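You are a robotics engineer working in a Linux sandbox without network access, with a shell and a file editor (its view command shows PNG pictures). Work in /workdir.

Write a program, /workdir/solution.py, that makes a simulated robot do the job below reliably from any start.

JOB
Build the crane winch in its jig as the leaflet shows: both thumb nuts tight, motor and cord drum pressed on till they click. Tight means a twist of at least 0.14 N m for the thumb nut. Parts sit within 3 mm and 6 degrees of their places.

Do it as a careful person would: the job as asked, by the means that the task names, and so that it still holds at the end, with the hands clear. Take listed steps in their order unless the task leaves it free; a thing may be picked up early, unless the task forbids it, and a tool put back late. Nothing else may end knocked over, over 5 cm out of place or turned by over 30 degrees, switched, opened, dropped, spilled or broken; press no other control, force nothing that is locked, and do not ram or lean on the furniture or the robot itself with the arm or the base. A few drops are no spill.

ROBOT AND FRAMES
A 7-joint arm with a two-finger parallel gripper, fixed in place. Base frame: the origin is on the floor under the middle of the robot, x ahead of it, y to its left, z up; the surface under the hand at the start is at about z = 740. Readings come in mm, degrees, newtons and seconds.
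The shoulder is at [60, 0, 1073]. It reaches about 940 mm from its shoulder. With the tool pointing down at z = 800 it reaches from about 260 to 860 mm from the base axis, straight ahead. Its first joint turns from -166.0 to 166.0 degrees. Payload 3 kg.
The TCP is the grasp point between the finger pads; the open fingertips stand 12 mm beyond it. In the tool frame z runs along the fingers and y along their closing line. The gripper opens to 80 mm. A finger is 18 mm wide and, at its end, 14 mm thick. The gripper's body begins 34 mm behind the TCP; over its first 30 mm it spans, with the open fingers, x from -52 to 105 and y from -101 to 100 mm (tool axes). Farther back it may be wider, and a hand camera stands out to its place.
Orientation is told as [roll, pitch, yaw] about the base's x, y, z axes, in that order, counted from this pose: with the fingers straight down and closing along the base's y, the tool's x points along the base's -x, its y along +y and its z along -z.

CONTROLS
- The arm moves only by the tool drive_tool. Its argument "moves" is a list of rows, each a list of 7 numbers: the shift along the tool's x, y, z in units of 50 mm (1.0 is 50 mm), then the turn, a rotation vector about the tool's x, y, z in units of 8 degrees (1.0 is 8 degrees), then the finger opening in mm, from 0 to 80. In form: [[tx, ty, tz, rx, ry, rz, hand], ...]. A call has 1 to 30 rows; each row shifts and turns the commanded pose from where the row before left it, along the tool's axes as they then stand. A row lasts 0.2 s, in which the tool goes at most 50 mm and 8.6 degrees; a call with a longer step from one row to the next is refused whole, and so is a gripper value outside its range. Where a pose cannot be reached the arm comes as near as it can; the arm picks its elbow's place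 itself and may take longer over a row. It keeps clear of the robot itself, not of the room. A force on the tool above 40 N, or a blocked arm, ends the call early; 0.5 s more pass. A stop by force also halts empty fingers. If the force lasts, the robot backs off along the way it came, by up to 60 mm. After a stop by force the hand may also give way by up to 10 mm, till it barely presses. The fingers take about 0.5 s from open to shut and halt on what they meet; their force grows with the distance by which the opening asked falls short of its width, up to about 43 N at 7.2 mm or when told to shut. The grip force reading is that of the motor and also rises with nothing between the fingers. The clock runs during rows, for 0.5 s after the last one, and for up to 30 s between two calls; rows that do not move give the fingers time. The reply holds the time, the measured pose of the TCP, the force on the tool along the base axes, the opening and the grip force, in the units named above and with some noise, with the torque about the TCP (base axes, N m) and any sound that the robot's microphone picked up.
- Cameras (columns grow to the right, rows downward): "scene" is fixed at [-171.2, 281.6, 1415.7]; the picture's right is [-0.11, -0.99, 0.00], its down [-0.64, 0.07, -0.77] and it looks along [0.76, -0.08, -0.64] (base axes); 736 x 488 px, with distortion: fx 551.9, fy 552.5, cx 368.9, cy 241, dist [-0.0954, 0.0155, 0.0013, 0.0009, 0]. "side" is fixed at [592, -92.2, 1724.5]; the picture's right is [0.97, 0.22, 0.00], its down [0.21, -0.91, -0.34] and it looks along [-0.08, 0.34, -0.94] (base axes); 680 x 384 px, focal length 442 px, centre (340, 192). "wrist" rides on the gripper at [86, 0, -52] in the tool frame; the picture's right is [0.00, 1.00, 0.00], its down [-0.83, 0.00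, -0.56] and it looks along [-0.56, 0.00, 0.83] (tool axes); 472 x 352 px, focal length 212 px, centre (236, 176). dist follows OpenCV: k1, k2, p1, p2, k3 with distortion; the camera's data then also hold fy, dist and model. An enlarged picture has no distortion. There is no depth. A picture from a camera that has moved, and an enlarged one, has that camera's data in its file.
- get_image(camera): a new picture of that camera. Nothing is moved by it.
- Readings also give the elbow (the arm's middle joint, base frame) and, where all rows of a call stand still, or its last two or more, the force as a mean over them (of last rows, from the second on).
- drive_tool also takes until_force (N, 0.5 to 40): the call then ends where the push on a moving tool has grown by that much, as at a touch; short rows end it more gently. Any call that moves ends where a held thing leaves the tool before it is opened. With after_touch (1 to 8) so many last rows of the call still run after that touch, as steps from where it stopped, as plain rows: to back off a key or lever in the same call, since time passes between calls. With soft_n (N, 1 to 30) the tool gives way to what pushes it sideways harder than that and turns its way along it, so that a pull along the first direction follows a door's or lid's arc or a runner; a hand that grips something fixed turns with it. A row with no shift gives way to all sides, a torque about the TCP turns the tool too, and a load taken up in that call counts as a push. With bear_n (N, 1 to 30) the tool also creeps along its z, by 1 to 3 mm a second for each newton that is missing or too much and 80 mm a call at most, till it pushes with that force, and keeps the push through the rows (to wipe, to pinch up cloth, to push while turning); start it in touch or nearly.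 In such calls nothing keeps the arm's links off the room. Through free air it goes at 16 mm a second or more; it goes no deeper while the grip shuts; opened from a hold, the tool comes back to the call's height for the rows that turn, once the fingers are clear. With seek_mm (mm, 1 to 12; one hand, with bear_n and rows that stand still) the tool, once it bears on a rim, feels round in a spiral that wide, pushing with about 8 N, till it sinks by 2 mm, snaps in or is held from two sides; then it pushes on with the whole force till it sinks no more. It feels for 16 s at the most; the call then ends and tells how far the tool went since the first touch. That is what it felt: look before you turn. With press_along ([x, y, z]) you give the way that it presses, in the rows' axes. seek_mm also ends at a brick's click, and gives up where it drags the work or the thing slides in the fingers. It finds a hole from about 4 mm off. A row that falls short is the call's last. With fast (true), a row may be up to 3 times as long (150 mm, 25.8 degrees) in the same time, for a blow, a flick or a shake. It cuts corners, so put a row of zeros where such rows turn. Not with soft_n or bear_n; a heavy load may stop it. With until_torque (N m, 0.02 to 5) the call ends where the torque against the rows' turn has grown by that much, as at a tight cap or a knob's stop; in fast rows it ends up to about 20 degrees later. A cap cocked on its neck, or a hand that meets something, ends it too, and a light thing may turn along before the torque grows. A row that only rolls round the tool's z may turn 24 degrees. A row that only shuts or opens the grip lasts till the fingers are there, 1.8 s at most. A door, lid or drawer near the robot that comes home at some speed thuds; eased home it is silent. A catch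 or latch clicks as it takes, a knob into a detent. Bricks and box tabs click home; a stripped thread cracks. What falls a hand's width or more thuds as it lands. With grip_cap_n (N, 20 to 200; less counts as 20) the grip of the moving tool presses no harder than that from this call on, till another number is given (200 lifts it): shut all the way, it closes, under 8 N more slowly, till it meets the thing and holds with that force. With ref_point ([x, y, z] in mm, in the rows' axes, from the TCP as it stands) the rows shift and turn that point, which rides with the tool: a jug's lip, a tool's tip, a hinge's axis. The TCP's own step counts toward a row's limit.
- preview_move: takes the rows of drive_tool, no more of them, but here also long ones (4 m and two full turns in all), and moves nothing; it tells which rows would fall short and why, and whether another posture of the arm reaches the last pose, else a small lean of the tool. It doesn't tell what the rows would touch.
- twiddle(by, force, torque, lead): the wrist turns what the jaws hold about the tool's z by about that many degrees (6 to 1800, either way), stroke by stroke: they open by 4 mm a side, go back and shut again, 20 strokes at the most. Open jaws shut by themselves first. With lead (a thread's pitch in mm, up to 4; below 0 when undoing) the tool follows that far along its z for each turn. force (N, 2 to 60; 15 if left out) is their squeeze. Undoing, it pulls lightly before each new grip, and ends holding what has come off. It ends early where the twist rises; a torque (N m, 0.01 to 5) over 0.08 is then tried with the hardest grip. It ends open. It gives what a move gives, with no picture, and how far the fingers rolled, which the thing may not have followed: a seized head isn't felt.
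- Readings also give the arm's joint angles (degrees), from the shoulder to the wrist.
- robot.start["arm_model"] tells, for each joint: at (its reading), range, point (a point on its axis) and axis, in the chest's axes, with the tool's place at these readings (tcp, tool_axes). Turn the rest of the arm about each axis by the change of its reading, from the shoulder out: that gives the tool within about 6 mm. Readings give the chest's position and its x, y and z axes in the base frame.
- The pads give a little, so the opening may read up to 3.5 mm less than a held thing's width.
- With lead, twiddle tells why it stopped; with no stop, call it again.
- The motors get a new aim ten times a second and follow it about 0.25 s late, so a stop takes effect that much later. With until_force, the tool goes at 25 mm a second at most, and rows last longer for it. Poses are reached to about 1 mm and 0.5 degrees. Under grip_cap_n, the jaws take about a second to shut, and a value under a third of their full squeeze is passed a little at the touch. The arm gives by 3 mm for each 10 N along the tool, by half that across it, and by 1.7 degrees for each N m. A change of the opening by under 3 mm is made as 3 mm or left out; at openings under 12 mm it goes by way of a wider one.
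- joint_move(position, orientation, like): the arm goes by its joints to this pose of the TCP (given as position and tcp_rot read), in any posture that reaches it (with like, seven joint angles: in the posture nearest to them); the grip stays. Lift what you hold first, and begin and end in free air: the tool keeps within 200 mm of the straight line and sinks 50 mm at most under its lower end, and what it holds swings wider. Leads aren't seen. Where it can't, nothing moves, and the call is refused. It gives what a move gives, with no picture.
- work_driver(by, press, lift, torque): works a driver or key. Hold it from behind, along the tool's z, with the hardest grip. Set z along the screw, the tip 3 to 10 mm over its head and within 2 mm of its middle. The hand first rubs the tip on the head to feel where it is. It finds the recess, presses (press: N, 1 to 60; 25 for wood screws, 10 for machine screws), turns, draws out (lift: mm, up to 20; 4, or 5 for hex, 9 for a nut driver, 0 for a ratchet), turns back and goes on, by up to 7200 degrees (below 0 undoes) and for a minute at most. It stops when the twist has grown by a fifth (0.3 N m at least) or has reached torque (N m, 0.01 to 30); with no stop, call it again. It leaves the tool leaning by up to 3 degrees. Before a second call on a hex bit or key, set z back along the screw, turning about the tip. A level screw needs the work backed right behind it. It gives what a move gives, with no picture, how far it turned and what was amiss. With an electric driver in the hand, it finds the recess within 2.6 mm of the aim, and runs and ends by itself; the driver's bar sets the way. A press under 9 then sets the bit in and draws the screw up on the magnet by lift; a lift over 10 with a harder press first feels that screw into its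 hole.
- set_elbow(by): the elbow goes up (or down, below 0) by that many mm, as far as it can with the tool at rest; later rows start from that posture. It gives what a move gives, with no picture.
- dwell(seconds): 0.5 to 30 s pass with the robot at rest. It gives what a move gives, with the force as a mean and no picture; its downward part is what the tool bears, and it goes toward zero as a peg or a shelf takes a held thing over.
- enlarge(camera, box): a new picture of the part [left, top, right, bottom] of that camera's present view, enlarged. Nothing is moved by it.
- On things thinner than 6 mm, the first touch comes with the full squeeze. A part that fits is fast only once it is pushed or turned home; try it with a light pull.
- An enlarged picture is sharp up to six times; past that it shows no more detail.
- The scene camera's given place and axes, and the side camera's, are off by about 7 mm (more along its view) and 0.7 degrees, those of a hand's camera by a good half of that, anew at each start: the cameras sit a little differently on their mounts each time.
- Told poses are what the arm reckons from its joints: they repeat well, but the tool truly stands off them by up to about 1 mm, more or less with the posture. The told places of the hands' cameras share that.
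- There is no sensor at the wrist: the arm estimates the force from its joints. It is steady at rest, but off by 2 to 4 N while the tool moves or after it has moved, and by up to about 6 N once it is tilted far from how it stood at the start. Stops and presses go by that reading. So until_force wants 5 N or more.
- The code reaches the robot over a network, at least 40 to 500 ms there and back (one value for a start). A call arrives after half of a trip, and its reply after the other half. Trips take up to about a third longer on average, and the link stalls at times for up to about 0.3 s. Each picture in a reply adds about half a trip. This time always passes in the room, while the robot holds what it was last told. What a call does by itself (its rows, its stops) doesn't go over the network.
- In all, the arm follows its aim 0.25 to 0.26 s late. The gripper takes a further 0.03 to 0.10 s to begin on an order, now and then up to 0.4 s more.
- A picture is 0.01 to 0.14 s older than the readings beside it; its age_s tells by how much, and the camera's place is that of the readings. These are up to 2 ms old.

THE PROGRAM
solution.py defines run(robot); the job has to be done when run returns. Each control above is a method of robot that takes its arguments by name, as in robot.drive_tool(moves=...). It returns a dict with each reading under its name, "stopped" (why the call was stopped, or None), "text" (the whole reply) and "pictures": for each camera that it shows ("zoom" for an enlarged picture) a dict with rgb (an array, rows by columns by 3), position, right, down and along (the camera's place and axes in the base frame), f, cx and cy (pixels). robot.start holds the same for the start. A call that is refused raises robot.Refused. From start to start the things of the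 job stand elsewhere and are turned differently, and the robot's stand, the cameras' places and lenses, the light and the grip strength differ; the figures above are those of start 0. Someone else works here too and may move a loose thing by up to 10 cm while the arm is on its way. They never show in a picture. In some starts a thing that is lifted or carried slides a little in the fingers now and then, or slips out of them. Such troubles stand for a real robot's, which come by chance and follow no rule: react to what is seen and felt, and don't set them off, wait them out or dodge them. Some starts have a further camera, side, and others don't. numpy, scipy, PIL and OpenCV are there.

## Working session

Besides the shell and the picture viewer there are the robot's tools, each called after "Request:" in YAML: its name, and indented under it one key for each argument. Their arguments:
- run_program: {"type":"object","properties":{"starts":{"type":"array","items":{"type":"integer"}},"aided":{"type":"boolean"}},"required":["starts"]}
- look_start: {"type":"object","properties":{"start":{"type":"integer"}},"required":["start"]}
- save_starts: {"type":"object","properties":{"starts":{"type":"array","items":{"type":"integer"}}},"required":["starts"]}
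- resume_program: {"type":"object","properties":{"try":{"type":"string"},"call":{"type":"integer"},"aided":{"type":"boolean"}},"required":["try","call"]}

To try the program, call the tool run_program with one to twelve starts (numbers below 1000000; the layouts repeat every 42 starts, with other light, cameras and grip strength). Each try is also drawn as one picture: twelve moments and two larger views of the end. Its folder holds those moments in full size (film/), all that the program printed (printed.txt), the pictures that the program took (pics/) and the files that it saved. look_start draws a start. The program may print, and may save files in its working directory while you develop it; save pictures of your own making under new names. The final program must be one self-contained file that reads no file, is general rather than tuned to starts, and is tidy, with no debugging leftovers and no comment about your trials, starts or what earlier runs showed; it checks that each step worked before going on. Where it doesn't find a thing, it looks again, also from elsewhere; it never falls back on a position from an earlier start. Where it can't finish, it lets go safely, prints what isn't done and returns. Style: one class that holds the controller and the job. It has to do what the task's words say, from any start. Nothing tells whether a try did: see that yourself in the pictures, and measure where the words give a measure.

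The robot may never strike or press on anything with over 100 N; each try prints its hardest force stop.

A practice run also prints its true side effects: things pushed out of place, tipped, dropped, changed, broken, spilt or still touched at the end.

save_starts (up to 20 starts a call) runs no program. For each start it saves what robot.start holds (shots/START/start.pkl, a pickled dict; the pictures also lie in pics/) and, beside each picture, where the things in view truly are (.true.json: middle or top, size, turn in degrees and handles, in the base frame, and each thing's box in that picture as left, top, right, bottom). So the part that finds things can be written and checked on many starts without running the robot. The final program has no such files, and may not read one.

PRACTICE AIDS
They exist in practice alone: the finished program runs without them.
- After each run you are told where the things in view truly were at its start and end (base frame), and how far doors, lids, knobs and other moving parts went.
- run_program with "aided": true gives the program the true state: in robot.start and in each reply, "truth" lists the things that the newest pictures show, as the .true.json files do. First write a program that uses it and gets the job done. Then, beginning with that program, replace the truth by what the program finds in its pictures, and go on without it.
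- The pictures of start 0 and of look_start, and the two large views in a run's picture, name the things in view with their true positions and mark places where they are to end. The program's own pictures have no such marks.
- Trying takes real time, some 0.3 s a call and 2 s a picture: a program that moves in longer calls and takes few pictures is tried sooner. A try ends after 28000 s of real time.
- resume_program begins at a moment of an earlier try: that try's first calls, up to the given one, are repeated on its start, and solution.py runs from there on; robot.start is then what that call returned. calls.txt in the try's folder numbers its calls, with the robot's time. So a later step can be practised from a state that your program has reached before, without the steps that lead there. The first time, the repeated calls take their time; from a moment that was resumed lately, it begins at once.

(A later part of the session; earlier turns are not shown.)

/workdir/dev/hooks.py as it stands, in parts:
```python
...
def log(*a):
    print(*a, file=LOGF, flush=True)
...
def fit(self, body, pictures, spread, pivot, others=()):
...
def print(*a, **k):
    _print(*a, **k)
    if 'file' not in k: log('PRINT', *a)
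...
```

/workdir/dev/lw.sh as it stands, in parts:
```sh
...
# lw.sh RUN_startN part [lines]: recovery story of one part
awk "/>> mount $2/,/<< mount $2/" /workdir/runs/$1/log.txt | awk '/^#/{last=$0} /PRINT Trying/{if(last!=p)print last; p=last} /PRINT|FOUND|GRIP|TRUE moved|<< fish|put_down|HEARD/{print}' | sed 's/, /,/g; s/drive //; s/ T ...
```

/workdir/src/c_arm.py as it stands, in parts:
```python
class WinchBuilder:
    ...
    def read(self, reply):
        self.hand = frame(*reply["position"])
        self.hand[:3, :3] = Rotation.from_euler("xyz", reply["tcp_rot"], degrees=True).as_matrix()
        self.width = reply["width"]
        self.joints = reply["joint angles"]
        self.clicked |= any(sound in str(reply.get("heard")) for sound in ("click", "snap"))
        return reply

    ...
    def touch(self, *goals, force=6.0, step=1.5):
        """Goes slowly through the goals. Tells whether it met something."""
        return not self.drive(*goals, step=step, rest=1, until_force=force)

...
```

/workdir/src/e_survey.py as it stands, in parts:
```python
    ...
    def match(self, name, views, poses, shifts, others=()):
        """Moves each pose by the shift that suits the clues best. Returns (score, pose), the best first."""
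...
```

```bash
cd /workdir; awk '/>> mount long shaft/,/>> mount green gear/' runs/040_start127/log.txt | sed 's/, /,/g; s/drive //; s/ T [-0-9.]* w/ w/; s/ j3\/7 [-0-9.]* [-0-9.]*//; s/: the force on the tool changed.*//; s/until_force/uf/; s/stopped in row/STOP/' | cut -c1-150 | head -120
```

```text
>> mount long shaft
>> pick long shaft
#84 t161 n9  p [209.6,-2.25,104.0] [0.0,0.1,21.6] F [0.9,0.8,-0.9] w 20.4 g 0.0  
   fit33 tray+long shaft+red gear+green gear+whit q=0.78 d [-0.18,-0.03,-0.11,0.0,-0.0,0.14] at [278.84,-42.28,0.33] -8.2 tilt 0.0
   fit34 long shaft q=0.81 d [0.05,-0.46,-0.03,-0.0,-0.0,0.0] at [208.97,-1.81,6.3] -8.2 tilt 0.0
#87 t164 n3  p [208.8,-2.75,74.4] [0.0,0.1,21.6] F [0.8,0.8,1.5] w 20.4 g 0.1  
#88 t165 n6 {'uf': 10} p [209.1,-2.85,53.8] [0.0,0.1,21.6] F [0.1,-0.6,1.5] w 20.4 g 0.1  
   fit35 long shaft q=0.68 d [0.16,-0.06,0.05,0.0,0.0,-0.0] at [209.13,-1.89,6.35] -8.2 tilt 0.0
#90 t168 n7  p [208.51,-2.14,53.9] [0.0,0.1,21.6] F [-0.1,-0.4,1.6] w 20.4 g 0.1  
#91 t169 n3  p [208.51,-2.14,54.0] [0.0,0.1,21.6] F [-0.2,-0.4,1.7] w 3.4 g 22.6  
<< pick long shaft  
>> insert long shaft
#92 t171 n7  p [208.61,-2.14,88.9] [0.0,0.1,21.6] F [0.8,-0.4,-1.2] w 3.4 g 23.2  
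#93 t175 n14  p [30.01,-1.18,82.0] [0.0,0.2,74.7] F [1.4,-0.6,0.4] w 3.4 g 23.1  
    TRUE in hand [0.8,-0.0,-19.2] tilt 0 mine [0.7,0.0,-18.7] tilt 0.1
    TRUE in hand [0.8,-0.0,-19.2] tilt 0 mine [0.7,0.0,-18.7] tilt 0.1
   fit36 long shaft q=0.70 d [0.05,-0.16,0.21,0.06,-0.11,-0.01] at [30.31,-0.51,34.56] 44.9 tilt 0.1
   fit37 long shaft q=0.80 d [-0.0,-0.14,-2.96,0.09,-3.51,-0.01] at [31.0,2.17,31.51] 44.9 tilt 3.4
   fit38 long shaft q=0.69 d [-1.23,-0.19,-0.07,0.11,-2.0,-0.02] at [30.37,-0.22,34.33] 44.8 tilt 1.9
   fit39 case q=0.80 d [-0.07,-0.71,0.06,0.0,0.01,-0.03] at [0.42,-0.5,10.42] -0.1 tilt 0.1
#96 t177 n4  p [30.3,-1.98,75.1] [-0.1,3.8,74.7] F [0.3,-1.0,-0.4] w 3.4 g 22.6  
    TRUE in hand [0.8,-0.0,-19.3] tilt 4 mine [1.8,-0.1,-21.5] tilt 0.2
    TRUE in hand [0.8,-0.0,-19.3] tilt 4 mine [1.8,-0.1,-21.5] tilt 0.2
   fit40 long shaft q=0.74 d [-0.04,-0.09,-0.43,-0.06,-0.17,-0.01] at [30.7,-1.65,24.06] 44.8 tilt 0.1
   fit41 long shaft q=0.61 d [0.0,-0.14,3.4,0.05,-0.35,-0.01] at [30.73,-1.44,27.9] 44.8 tilt 0.2
   fit42 long shaft q=0.74 d [-0.86,-0.12,-0.0,-0.02,-0.77,-0.01] at [30.62,-1.92,24.5] 44.8 tilt 0.6
   fit43 case q=0.76 d [0.09,0.07,-0.11,0.0,0.02,-0.0] at [0.51,-0.43,10.3] -0.1 tilt 0.1
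#99 t180 n7  p [29.81,-0.78,75.0] [-0.1,3.8,74.7] F [0.4,-0.3,-0.1] w 3.4 g 23.4  
#100 t183 n7  p [29.91,-0.68,74.9] [-0.1,3.8,74.7] F [-0.1,-0.4,0.3] w 3.4 g 23.0  
#101 t185 n7 {'uf': 6.0} p [30.31,-0.38,69.9] [-0.1,3.8,74.7] F [-0.7,0.2,3.7] w 3.4 g 23.1  
#102 t186 n5 {'uf': 6} p [30.51,0.02,69.8] [-0.1,3.8,74.7] F [0.0,-0.1,1.1] w 3.4 g 22.9 STOP 3
#103 t187 n6 {'uf': 9} p [30.11,-0.08,69.8] [-0.2,3.6,75.0] F [0.1,-0.4,0.7] w 3.4 g 22.9 STOP 3
#104 t189 n6 {'uf': 12} p [29.92,0.92,69.5] [-0.2,3.6,75.0] F [0.1,-0.6,0.1] w 3.4 g 22.8 STOP 4
#105 t190 n3  p [29.41,-0.68,78.9] [-0.2,3.6,75.0] F [0.4,-0.2,-2.4] w 3.4 g 22.8  
#106 t191 n3  p [29.71,-1.48,75.8] [-0.2,3.6,75.0] F [0.3,0.1,0.2] w 3.4 g 23.0  
    TRUE in hand [-0.9,0.0,-19.1] tilt 6 mine [1.9,-0.2,-22.0] tilt 0.2
    TRUE in hand [-0.9,0.0,-19.1] tilt 6 mine [1.9,-0.2,-22.0] tilt 0.2
   fit44 long shaft q=0.75 d [-0.4,0.01,-1.57,0.05,0.46,-0.03] at [29.82,-1.83,23.63] 45.1 tilt 0.5
   fit45 long shaft q=0.66 d [0.0,0.07,4.42,0.49,-9.89,0.01] at [31.84,7.46,30.46] 45.2 tilt 9.9
   fit46 long shaft q=0.55 d [0.48,-0.18,-0.04,0.79,-5.86,-0.01] at [31.04,4.52,25.47] 45.2 tilt 5.9
   fit47 case q=0.78 d [-0.72,-0.22,0.01,0.0,0.03,0.0] at [-0.21,-0.66,10.31] -0.1 tilt 0.1
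#109 t194 n7  p [30.02,0.82,75.8] [-0.2,3.6,75.0] F [0.1,-0.2,0.1] w 3.4 g 22.7  
#110 t196 n7  p [30.22,0.92,75.3] [-0.2,3.6,75.0] F [-0.2,-0.3,0.5] w 3.4 g 22.9  
#111 t198 n7 {'uf': 6.0} p [30.52,1.52,69.6] [-0.2,3.6,75.0] F [-0.1,0.0,1.1] w 3.4 g 22.8  
#112 t200 n5 {'uf': 6} p [30.42,0.62,69.5] [-0.2,3.6,75.0] F [0.0,-0.2,1.1] w 3.4 g 23.2 STOP 3
#113 t201 n5 {'uf': 9} p [29.91,0.42,69.4] [0.1,4.0,75.0] F [0.3,-0.4,1.2] w 3.4 g 23.1 STOP 4
#114 t202 n5 {'uf': 12} p [29.92,2.32,68.9] [-0.2,3.6,75.0] F [0.2,0.5,0.9] w 3.4 g 23.3 STOP 5
#115 t204 n3  p [30.12,1.82,79.8] [-0.2,3.6,75.0] F [0.0,0.6,-1.8] w 3.4 g 22.8  
#116 t205 n3  p [29.51,-1.68,77.0] [-0.1,2.9,75.0] F [1.4,0.4,0.0] w 3.4 g 22.9  
    TRUE in hand [-1.9,-0.4,-18.3] tilt 10 mine [1.4,-0.1,-23.1] tilt 0.3
    TRUE in hand [-1.9,-0.4,-18.3] tilt 10 mine [1.4,-0.1,-23.1] tilt 0.3
   fit48 long shaft q=0.60 d [-0.09,-0.17,-0.38,0.88,0.08,-0.01] at [29.32,-0.64,26.02] 45.1 tilt 1.1
   fit49 long shaft q=0.45 d [0.0,0.17,3.76,0.42,-4.84,0.01] at [30.52,3.58,30.44] 45.2 tilt 5.6
   fit50 long shaft q=0.56 d [-0.81,-0.06,-0.07,0.84,-4.3,-0.01] at [30.06,2.42,26.55] 45.2 tilt 5.1
   fit51 case q=0.77 d [-0.01,-0.17,-0.02,0.0,0.0,0.02] at [-0.22,-0.83,10.29] -0.1 tilt 0.1
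#119 t208 n7  p [30.2,-2.68,77.1] [-0.1,2.9,75.0] F [1.0,0.3,-0.1] w 3.4 g 22.9  
#120 t210 n7  p [30.3,-2.78,77.2] [-0.1,2.9,75.0] F [1.0,0.1,-0.3] w 3.4 g 23.3  
#121 t212 n9 {'uf': 6.0} p [29.5,-2.58,68.2] [-0.1,2.9,75.0] F [0.0,0.2,0.3] w 3.4 g 23.1  
#122 t214 n5 {'uf': 6} p [29.81,-1.58,60.1] [-0.1,2.9,75.0] F [0.7,-0.4,0.6] w 3.4 g 23.2  
<< insert long shaft  gap -4.4
#123 t216 n3  p [29.81,-1.58,60.1] [-0.1,2.9,75.0] F [0.8,-0.2,0.7] w 12.6 g 0.1  
#124 t217 n5  p [29.81,-1.58,105.3] [-0.1,2.9,75.0] F [0.3,0.5,-1.3] w 12.6 g 0.0  
>> seated long shaft
    TRUE moved long shaft [31.2,2.5,23.8] yaw 167.8 tilt 88
   fit52 long shaft q=0.45 d [-0.06,0.13,-0.0,0.43,0.25,-0.0] at [29.49,-0.49,13.5] 45.1 tilt 1.5
<< seated long shaft True 
<< mount long shaft  
=== STATE long shaft after call 125
>> mount red gear
>> pick red gear
#126 t221 n10  p [276.35,-61.63,66.3] [0.0,0.0,51.8] F [0.3,-0.5,0.6] w 24.4 g 0.1  
   fit53 tray+red gear+green gear+white gear+moto q=0.86 d [-0.31,-0.17,0.13,-0.0,-0.0,0.02] at [278.51,-42.41,0.45] -8.2 tilt 0.0
   fit54 red gear q=0.88 d [0.28,0.28,-0.48,0.0,-0.0,0.0] at [275.97,-61.96,5.97] -8.2 tilt 0.0
#129 t223 n2  p [276.35,-61.53,47.8] [0.0,0.0,51.9] F [-0.1,0.0,0.0] w 24.4 g 0.1  
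#130 t225 n6 {'uf': 10} p [276.35,-61.23,27.6] [0.0,0.0,51.9] F [-0.2,-0.6,1.9] w 24.4 g 0.1  
   fit55 red gear q=0.87 d [-0.07,-0.26,0.27,0.0,-0.0,-0.06] at [275.86,-62.21,6.24] -8.3 tilt 0.0
#132 t228 n7  p [276.35,-62.73,27.0] [0.0,0.0,51.9] F [0.6,-0.2,1.6] w 24.4 g 0.0  
#133 t229 n3  p [276.25,-62.73,26.9] [0.0,0.0,51.9] F [0.7,0.0,1.3] w 8.1 g 23.7  
<< pick red gear  
>> insert red gear
#134 t231 n7  p [275.95,-62.93,62.6] [0.0,0.0,51.9] F [0.9,0.6,-1.0] w 8.1 g 23.4  
#135 t235 n16  p [29.91,-1.18,130.4] [-0.1,-0.2,44.9] F [0.9,-1.4,0.5] w 8.1 g 22.9  
    TRUE in hand [-0.0,-0.4,-10.6] tilt 0 mine [0.2,-0.0,-10.8] tilt 0.2
    TRUE in hand [-0.0,-0.4,-10.6] tilt 0 mine [0.2,-0.0,-10.8] tilt 0.2
   fit56 red gear q=0.73 d [0.16,0.06,-0.07,-0.37,-0.12,0.18] at [30.3,-0.94,109.67] -15.1 tilt 0.6
   fit57 red gear q=0.76 d [0.0,0.03,0.01,-0.14,-1.43,0.13] at [30.49,-0.69,109.77] -15.1 tilt 1.7
   fit58 red gear q=0.77 d [0.01,0.03,0.01,-0.17,-1.37,0.12] at [30.48,-0.7,109.76] -15.2 tilt 1.6
   fit59 case q=0.85 d [-0.06,0.94,0.01,0.01,0.01,0.1] at [-0.28,0.11,10.31] 0.0 tilt 0.1
   fit60 long shaft q=0.34 d [-0.06,0.02,-0.0,-0.17,-1.98,-0.0] at [29.65,0.16,13.51] 0.0 tilt 2.0
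#138 t238 n8  p [30.21,-0.38,94.5] [0.2,-0.2,45.0] F [1.2,-0.3,1.9] w 8.1 g 22.5  
    TRUE in hand [-0.1,-0.1,-10.7] tilt 0 mine [0.3,-0.0,-10.9] tilt 0.4
    TRUE in hand [-0.1,-0.1,-10.7] tilt 0 mine [0.3,-0.0,-10.9] tilt 0.4
   fit61 red gear q=0.64 d [0.09,-0.1,0.47,-0.03,-0.12,0.17] at [30.51,-0.14,74.31] -15.0 tilt 0.4
   fit62 red gear q=0.76 d [0.0,-0.12,0.59,-0.15,-1.21,0.03] at [30.77,0.03,74.44] -15.1 tilt 1.4
   fit63 red gear q=0.69 d [0.63,-0.13,0.09,-0.18,0.05,-0.03] at [30.9,0.14,73.94] -15.2 tilt 0.2
   fit64 case q=0.82 d [0.22,-0.02,-0.01,0.02,-0.0,-0.0] at [-0.06,0.09,10.29] 0.0 tilt 0.0
#141 t242 n6  p [29.91,-0.08,94.0] [-0.1,1.1,44.9] F [0.9,0.6,1.4] w 8.1 g 23.3  
#142 t244 n7  p [29.91,0.02,94.0] [-0.1,1.1,44.9] F [0.0,-0.2,1.0] w 8.1 g 23.3  
#143 t246 n7  p [29.51,-0.38,94.0] [-0.1,1.1,44.9] F [-0.6,-0.8,0.1] w 8.1 g 23.0  
#144 t248 n8 {'uf': 6.0} p [29.41,-0.18,86.5] [-0.1,1.1,44.9] F [-0.5,0.4,1.1] w 8.1 g 23.0  
#145 t252 n21 {'uf': 6} p [29.01,0.52,46.8] [-0.1,1.1,44.9] F [0.1,-0.8,2.7] w 8.1 g 23.2 STOP 19
<< insert red gear  gap 4.6
#146 t254 n3  p [29.01,0.52,46.8] [-0.1,1.1,44.9] F [0.1,-0.8,0.9] w 17.1 g 0.0  
#147 t255 n5  p [29.91,0.12,91.3] [-0.1,1.1,44.9] F [-0.3,-0.5,-1.6] w 17.1 g 0.1  
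>> seated red gear
    TRUE moved red gear [25.2,1.5,34.8] yaw 163.8 tilt 28
   fit65 red gear q=0.19 d [-0.58,1.16,2.4,-0.16,-0.13,-2.82] at [29.06,1.81,24.51] -18.1 tilt 0.4
<< seated red gear False 
PRINT Trying again: the red gear is not seen in its place.
#149 t258 n5  p [29.11,0.32,136.6] [-0.1,1.1,44.9] F [-1.7,-0.2,-1.7] w 17.1 g 0.1  
>> comb red gear
#150 t259 n6  p [-4.76,-41.33,197.0] [0.0,0.1,49.9] F [0.3,-0.2,0.2] w 80.1 g 0.1  
#152 t263 n15  p [77.4,-26.78,197.2] [0.0,-0.3,150.1] F [0.2,0.8,0.1] w 80.1 g 0.1  
#154 t267 n12  p [64.69,41.87,197.2] [-0.2,-0.1,229.9] F [-0.2,-0.6,-0.2] w 80.1 g 0.0  
   REC r155 red gear 3d [29.0,1.0,42.0] score 0.31 at [24.6,1.2,34.7] tilt 28.0 yaw 175 10.2s
   fit66 red gear q=0.57 d [-0.4,0.25,-0.37,1.51,1.01,0.0] at [29.73,-0.43,25.95] 175.1 tilt 29.3
   fit67 red gear q=0.46 d [0.27,0.6,0.28,0.43,1.09,0.0] at [24.41,0.62,35.17] 159.4 tilt 151.0
<< comb red gear  
   FOUND red gear at [25.1,0.9,34.5] tilt 29.3 yaw 164
>> pick red gear
```

View /workdir/runs/040_start127/film.png

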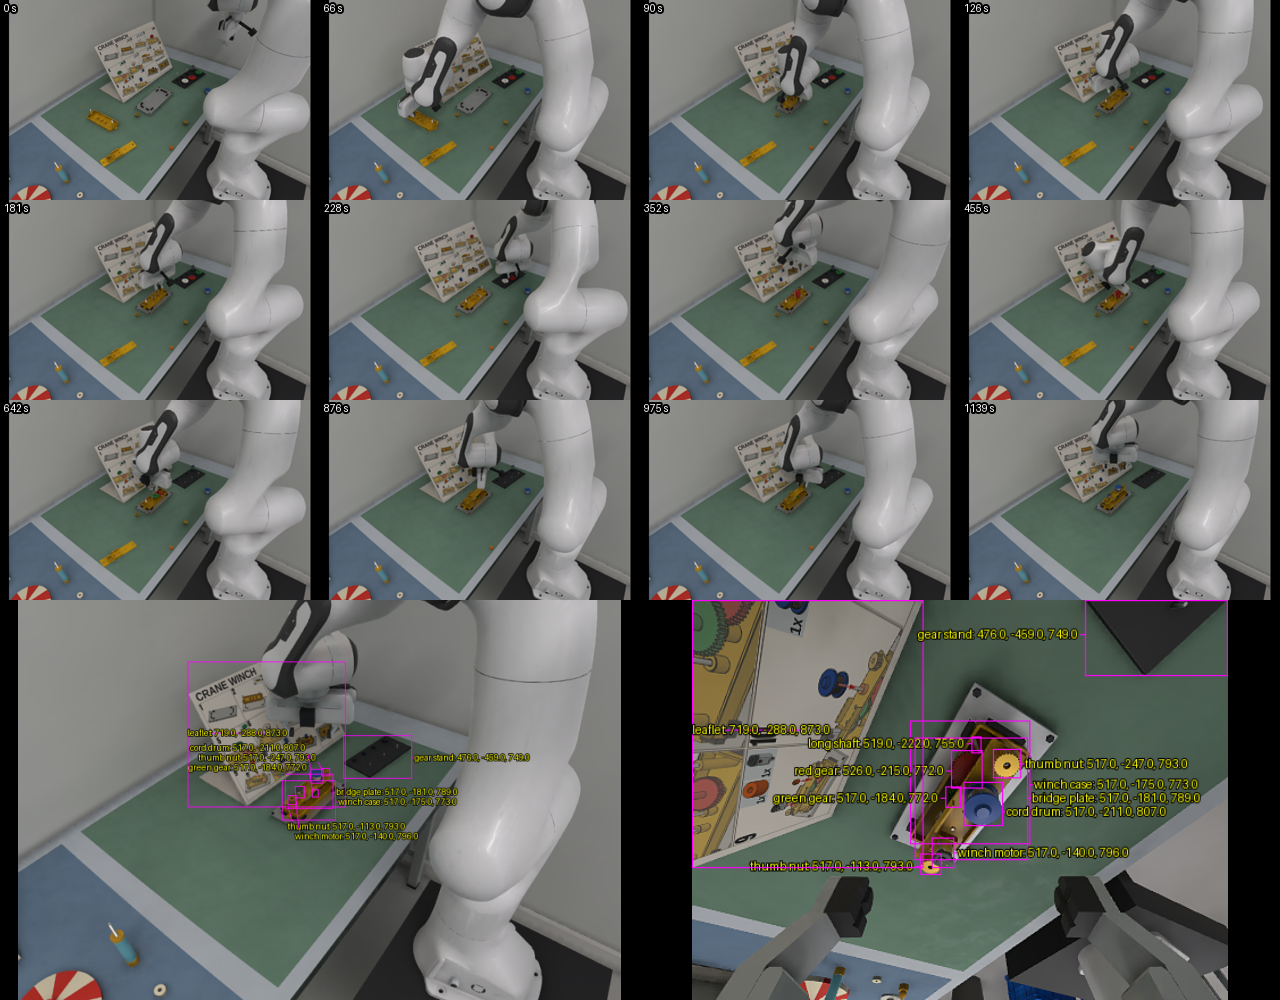

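```bash
cd /workdir; python - <<'EOF'
import cv2,numpy as np,glob,re,collections
ims=[cv2.imread(f'runs/040_start127/f{n:03d}.jpg') for n in (36,37,52)]
cv2.imwrite('dev/m1.png',np.hstack(ims))
Q=collections.defaultdict(list)
for f in sorted(glob.glob('runs/03[5-9]_*/log.txt')+glob.glob('runs/04*/log.txt')):
    L=open(f).read().split('\n'); cur=None; rev=False
    for l in L:
        m=re.match(r'>> (check_seat|seated) (.*)',l)
        if m: cur=m[2]
        if l.startswith('>> mount'): rev=False
        if l.startswith('<< mount'): rev=True
        m=re.match(r'\s+fit(\d+) .* q=(\S+)',l)
        if m and cur: Q[cur,rev].append((float(m[2]),f[5:8]+'_'+f[14:-8]+':'+m[1])); cur=None
for k,v in sorted(Q.items()):
    v.sort(); print(k,len(v),'med',v[len(v)//2][0],' '.join(f'{q}({n})' if i<3 else str(q) for i,(q,n) in enumerate(v[:9])))
EOF
```

```text
('bridge', False) 34 med 0.82 0.74(038_94:101) 0.74(040_140:105) 0.75(040_133:98) 0.76 0.78 0.78 0.78 0.78 0.79
('bridge', True) 30 med 0.73 0.63(040_130:156) 0.65(038_94:160) 0.66(039_89:218) 0.66 0.66 0.68 0.68 0.69 0.71
('case', False) 65 med 0.83 0.71(038_94:20) 0.72(037_5:18) 0.74(036_5:18) 0.75 0.76 0.76 0.77 0.78 0.78
('case', True) 30 med 0.77 0.64(038_94:159) 0.64(040_140:168) 0.69(039_96:191) 0.7 0.71 0.71 0.71 0.73 0.73
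('drum', False) 30 med 0.61 0.55(038_94:158) 0.56(039_85:259) 0.56(039_96:190) 0.56 0.57 0.58 0.59 0.6 0.6
('drum', True) 30 med 0.68 0.6(039_96:194) 0.62(038_94:164) 0.62(040_139:179) 0.63 0.64 0.65 0.65 0.65 0.66
('green gear', False) 35 med 0.83 0.72(040_139:77) 0.75(038_92:72) 0.75(039_85:81) 0.77 0.77 0.78 0.78 0.78 0.8
('left nut', False) 24 med 0.83 0.64(038_90:98) 0.66(038_86:112) 0.69(038_100:105) 0.7 0.7 0.7 0.73 0.74 0.75
('left nut', True) 24 med 0.93 0.86(038_92:163) 0.87(040_139:176) 0.88(040_130:157) 0.9 0.9 0.9 0.92 0.92 0.92
('left shaft', False) 64 med 0.74 0.25(035_5:114) 0.5(037_57:29) 0.56(037_5:30) 0.57 0.58 0.59 0.61 0.62 0.62
('left shaft', True) 23 med 0.77 0.5(040_139:92) 0.6(040_137:80) 0.62(040_136:80) 0.64 0.68 0.71 0.71 0.72 0.74
('long shaft', False) 55 med 0.78 0.45(040_127:52) 0.62(039_96:49) 0.68(035_0:49) 0.68 0.7 0.7 0.71 0.71 0.71
('long shaft', True) 24 med 0.84 0.26(040_127:148) 0.6(040_127:149) 0.72(039_96:96) 0.8 0.81 0.81 0.82 0.83 0.83
('middle shaft', False) 60 med 0.71 0.19(035_4:72) 0.21(035_4:104) 0.33(035_4:83) 0.39 0.46 0.51 0.55 0.57 0.58
('middle shaft', True) 23 med 0.8 0.66(039_85:96) 0.66(040_139:93) 0.67(039_96:95) 0.67 0.69 0.75 0.76 0.77 0.78
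('motor', False) 31 med 0.71 0.57(039_96:162) 0.57(040_100:141) 0.59(038_94:133) 0.62 0.63 0.63 0.64 0.65 0.66
('motor', True) 30 med 0.77 0.68(040_139:178) 0.69(039_96:193) 0.7(039_88:155) 0.71 0.72 0.73 0.73 0.73 0.74
('red gear', False) 40 med 0.81 0.15(040_127:93) 0.17(040_127:77) 0.18(040_127:103) 0.19 0.72 0.73 0.75 0.75 0.77
('right nut', False) 24 med 0.84 0.63(040_100:125) 0.66(038_100:116) 0.69(040_135:116) 0.72 0.73 0.74 0.74 0.75 0.77
('right nut', True) 24 med 0.89 0.81(040_100:171) 0.81(040_127:232) 0.82(038_101:163) 0.83 0.84 0.85 0.86 0.86 0.87
('spacer', False) 31 med 0.69 0.53(040_134:153) 0.54(038_92:147) 0.58(040_139:160) 0.59 0.6 0.6 0.61 0.62 0.63
('white gear', False) 35 med 0.91 0.87(039_96:93) 0.88(040_134:87) 0.89(038_94:87) 0.89 0.89 0.9 0.9 0.9 0.9
```

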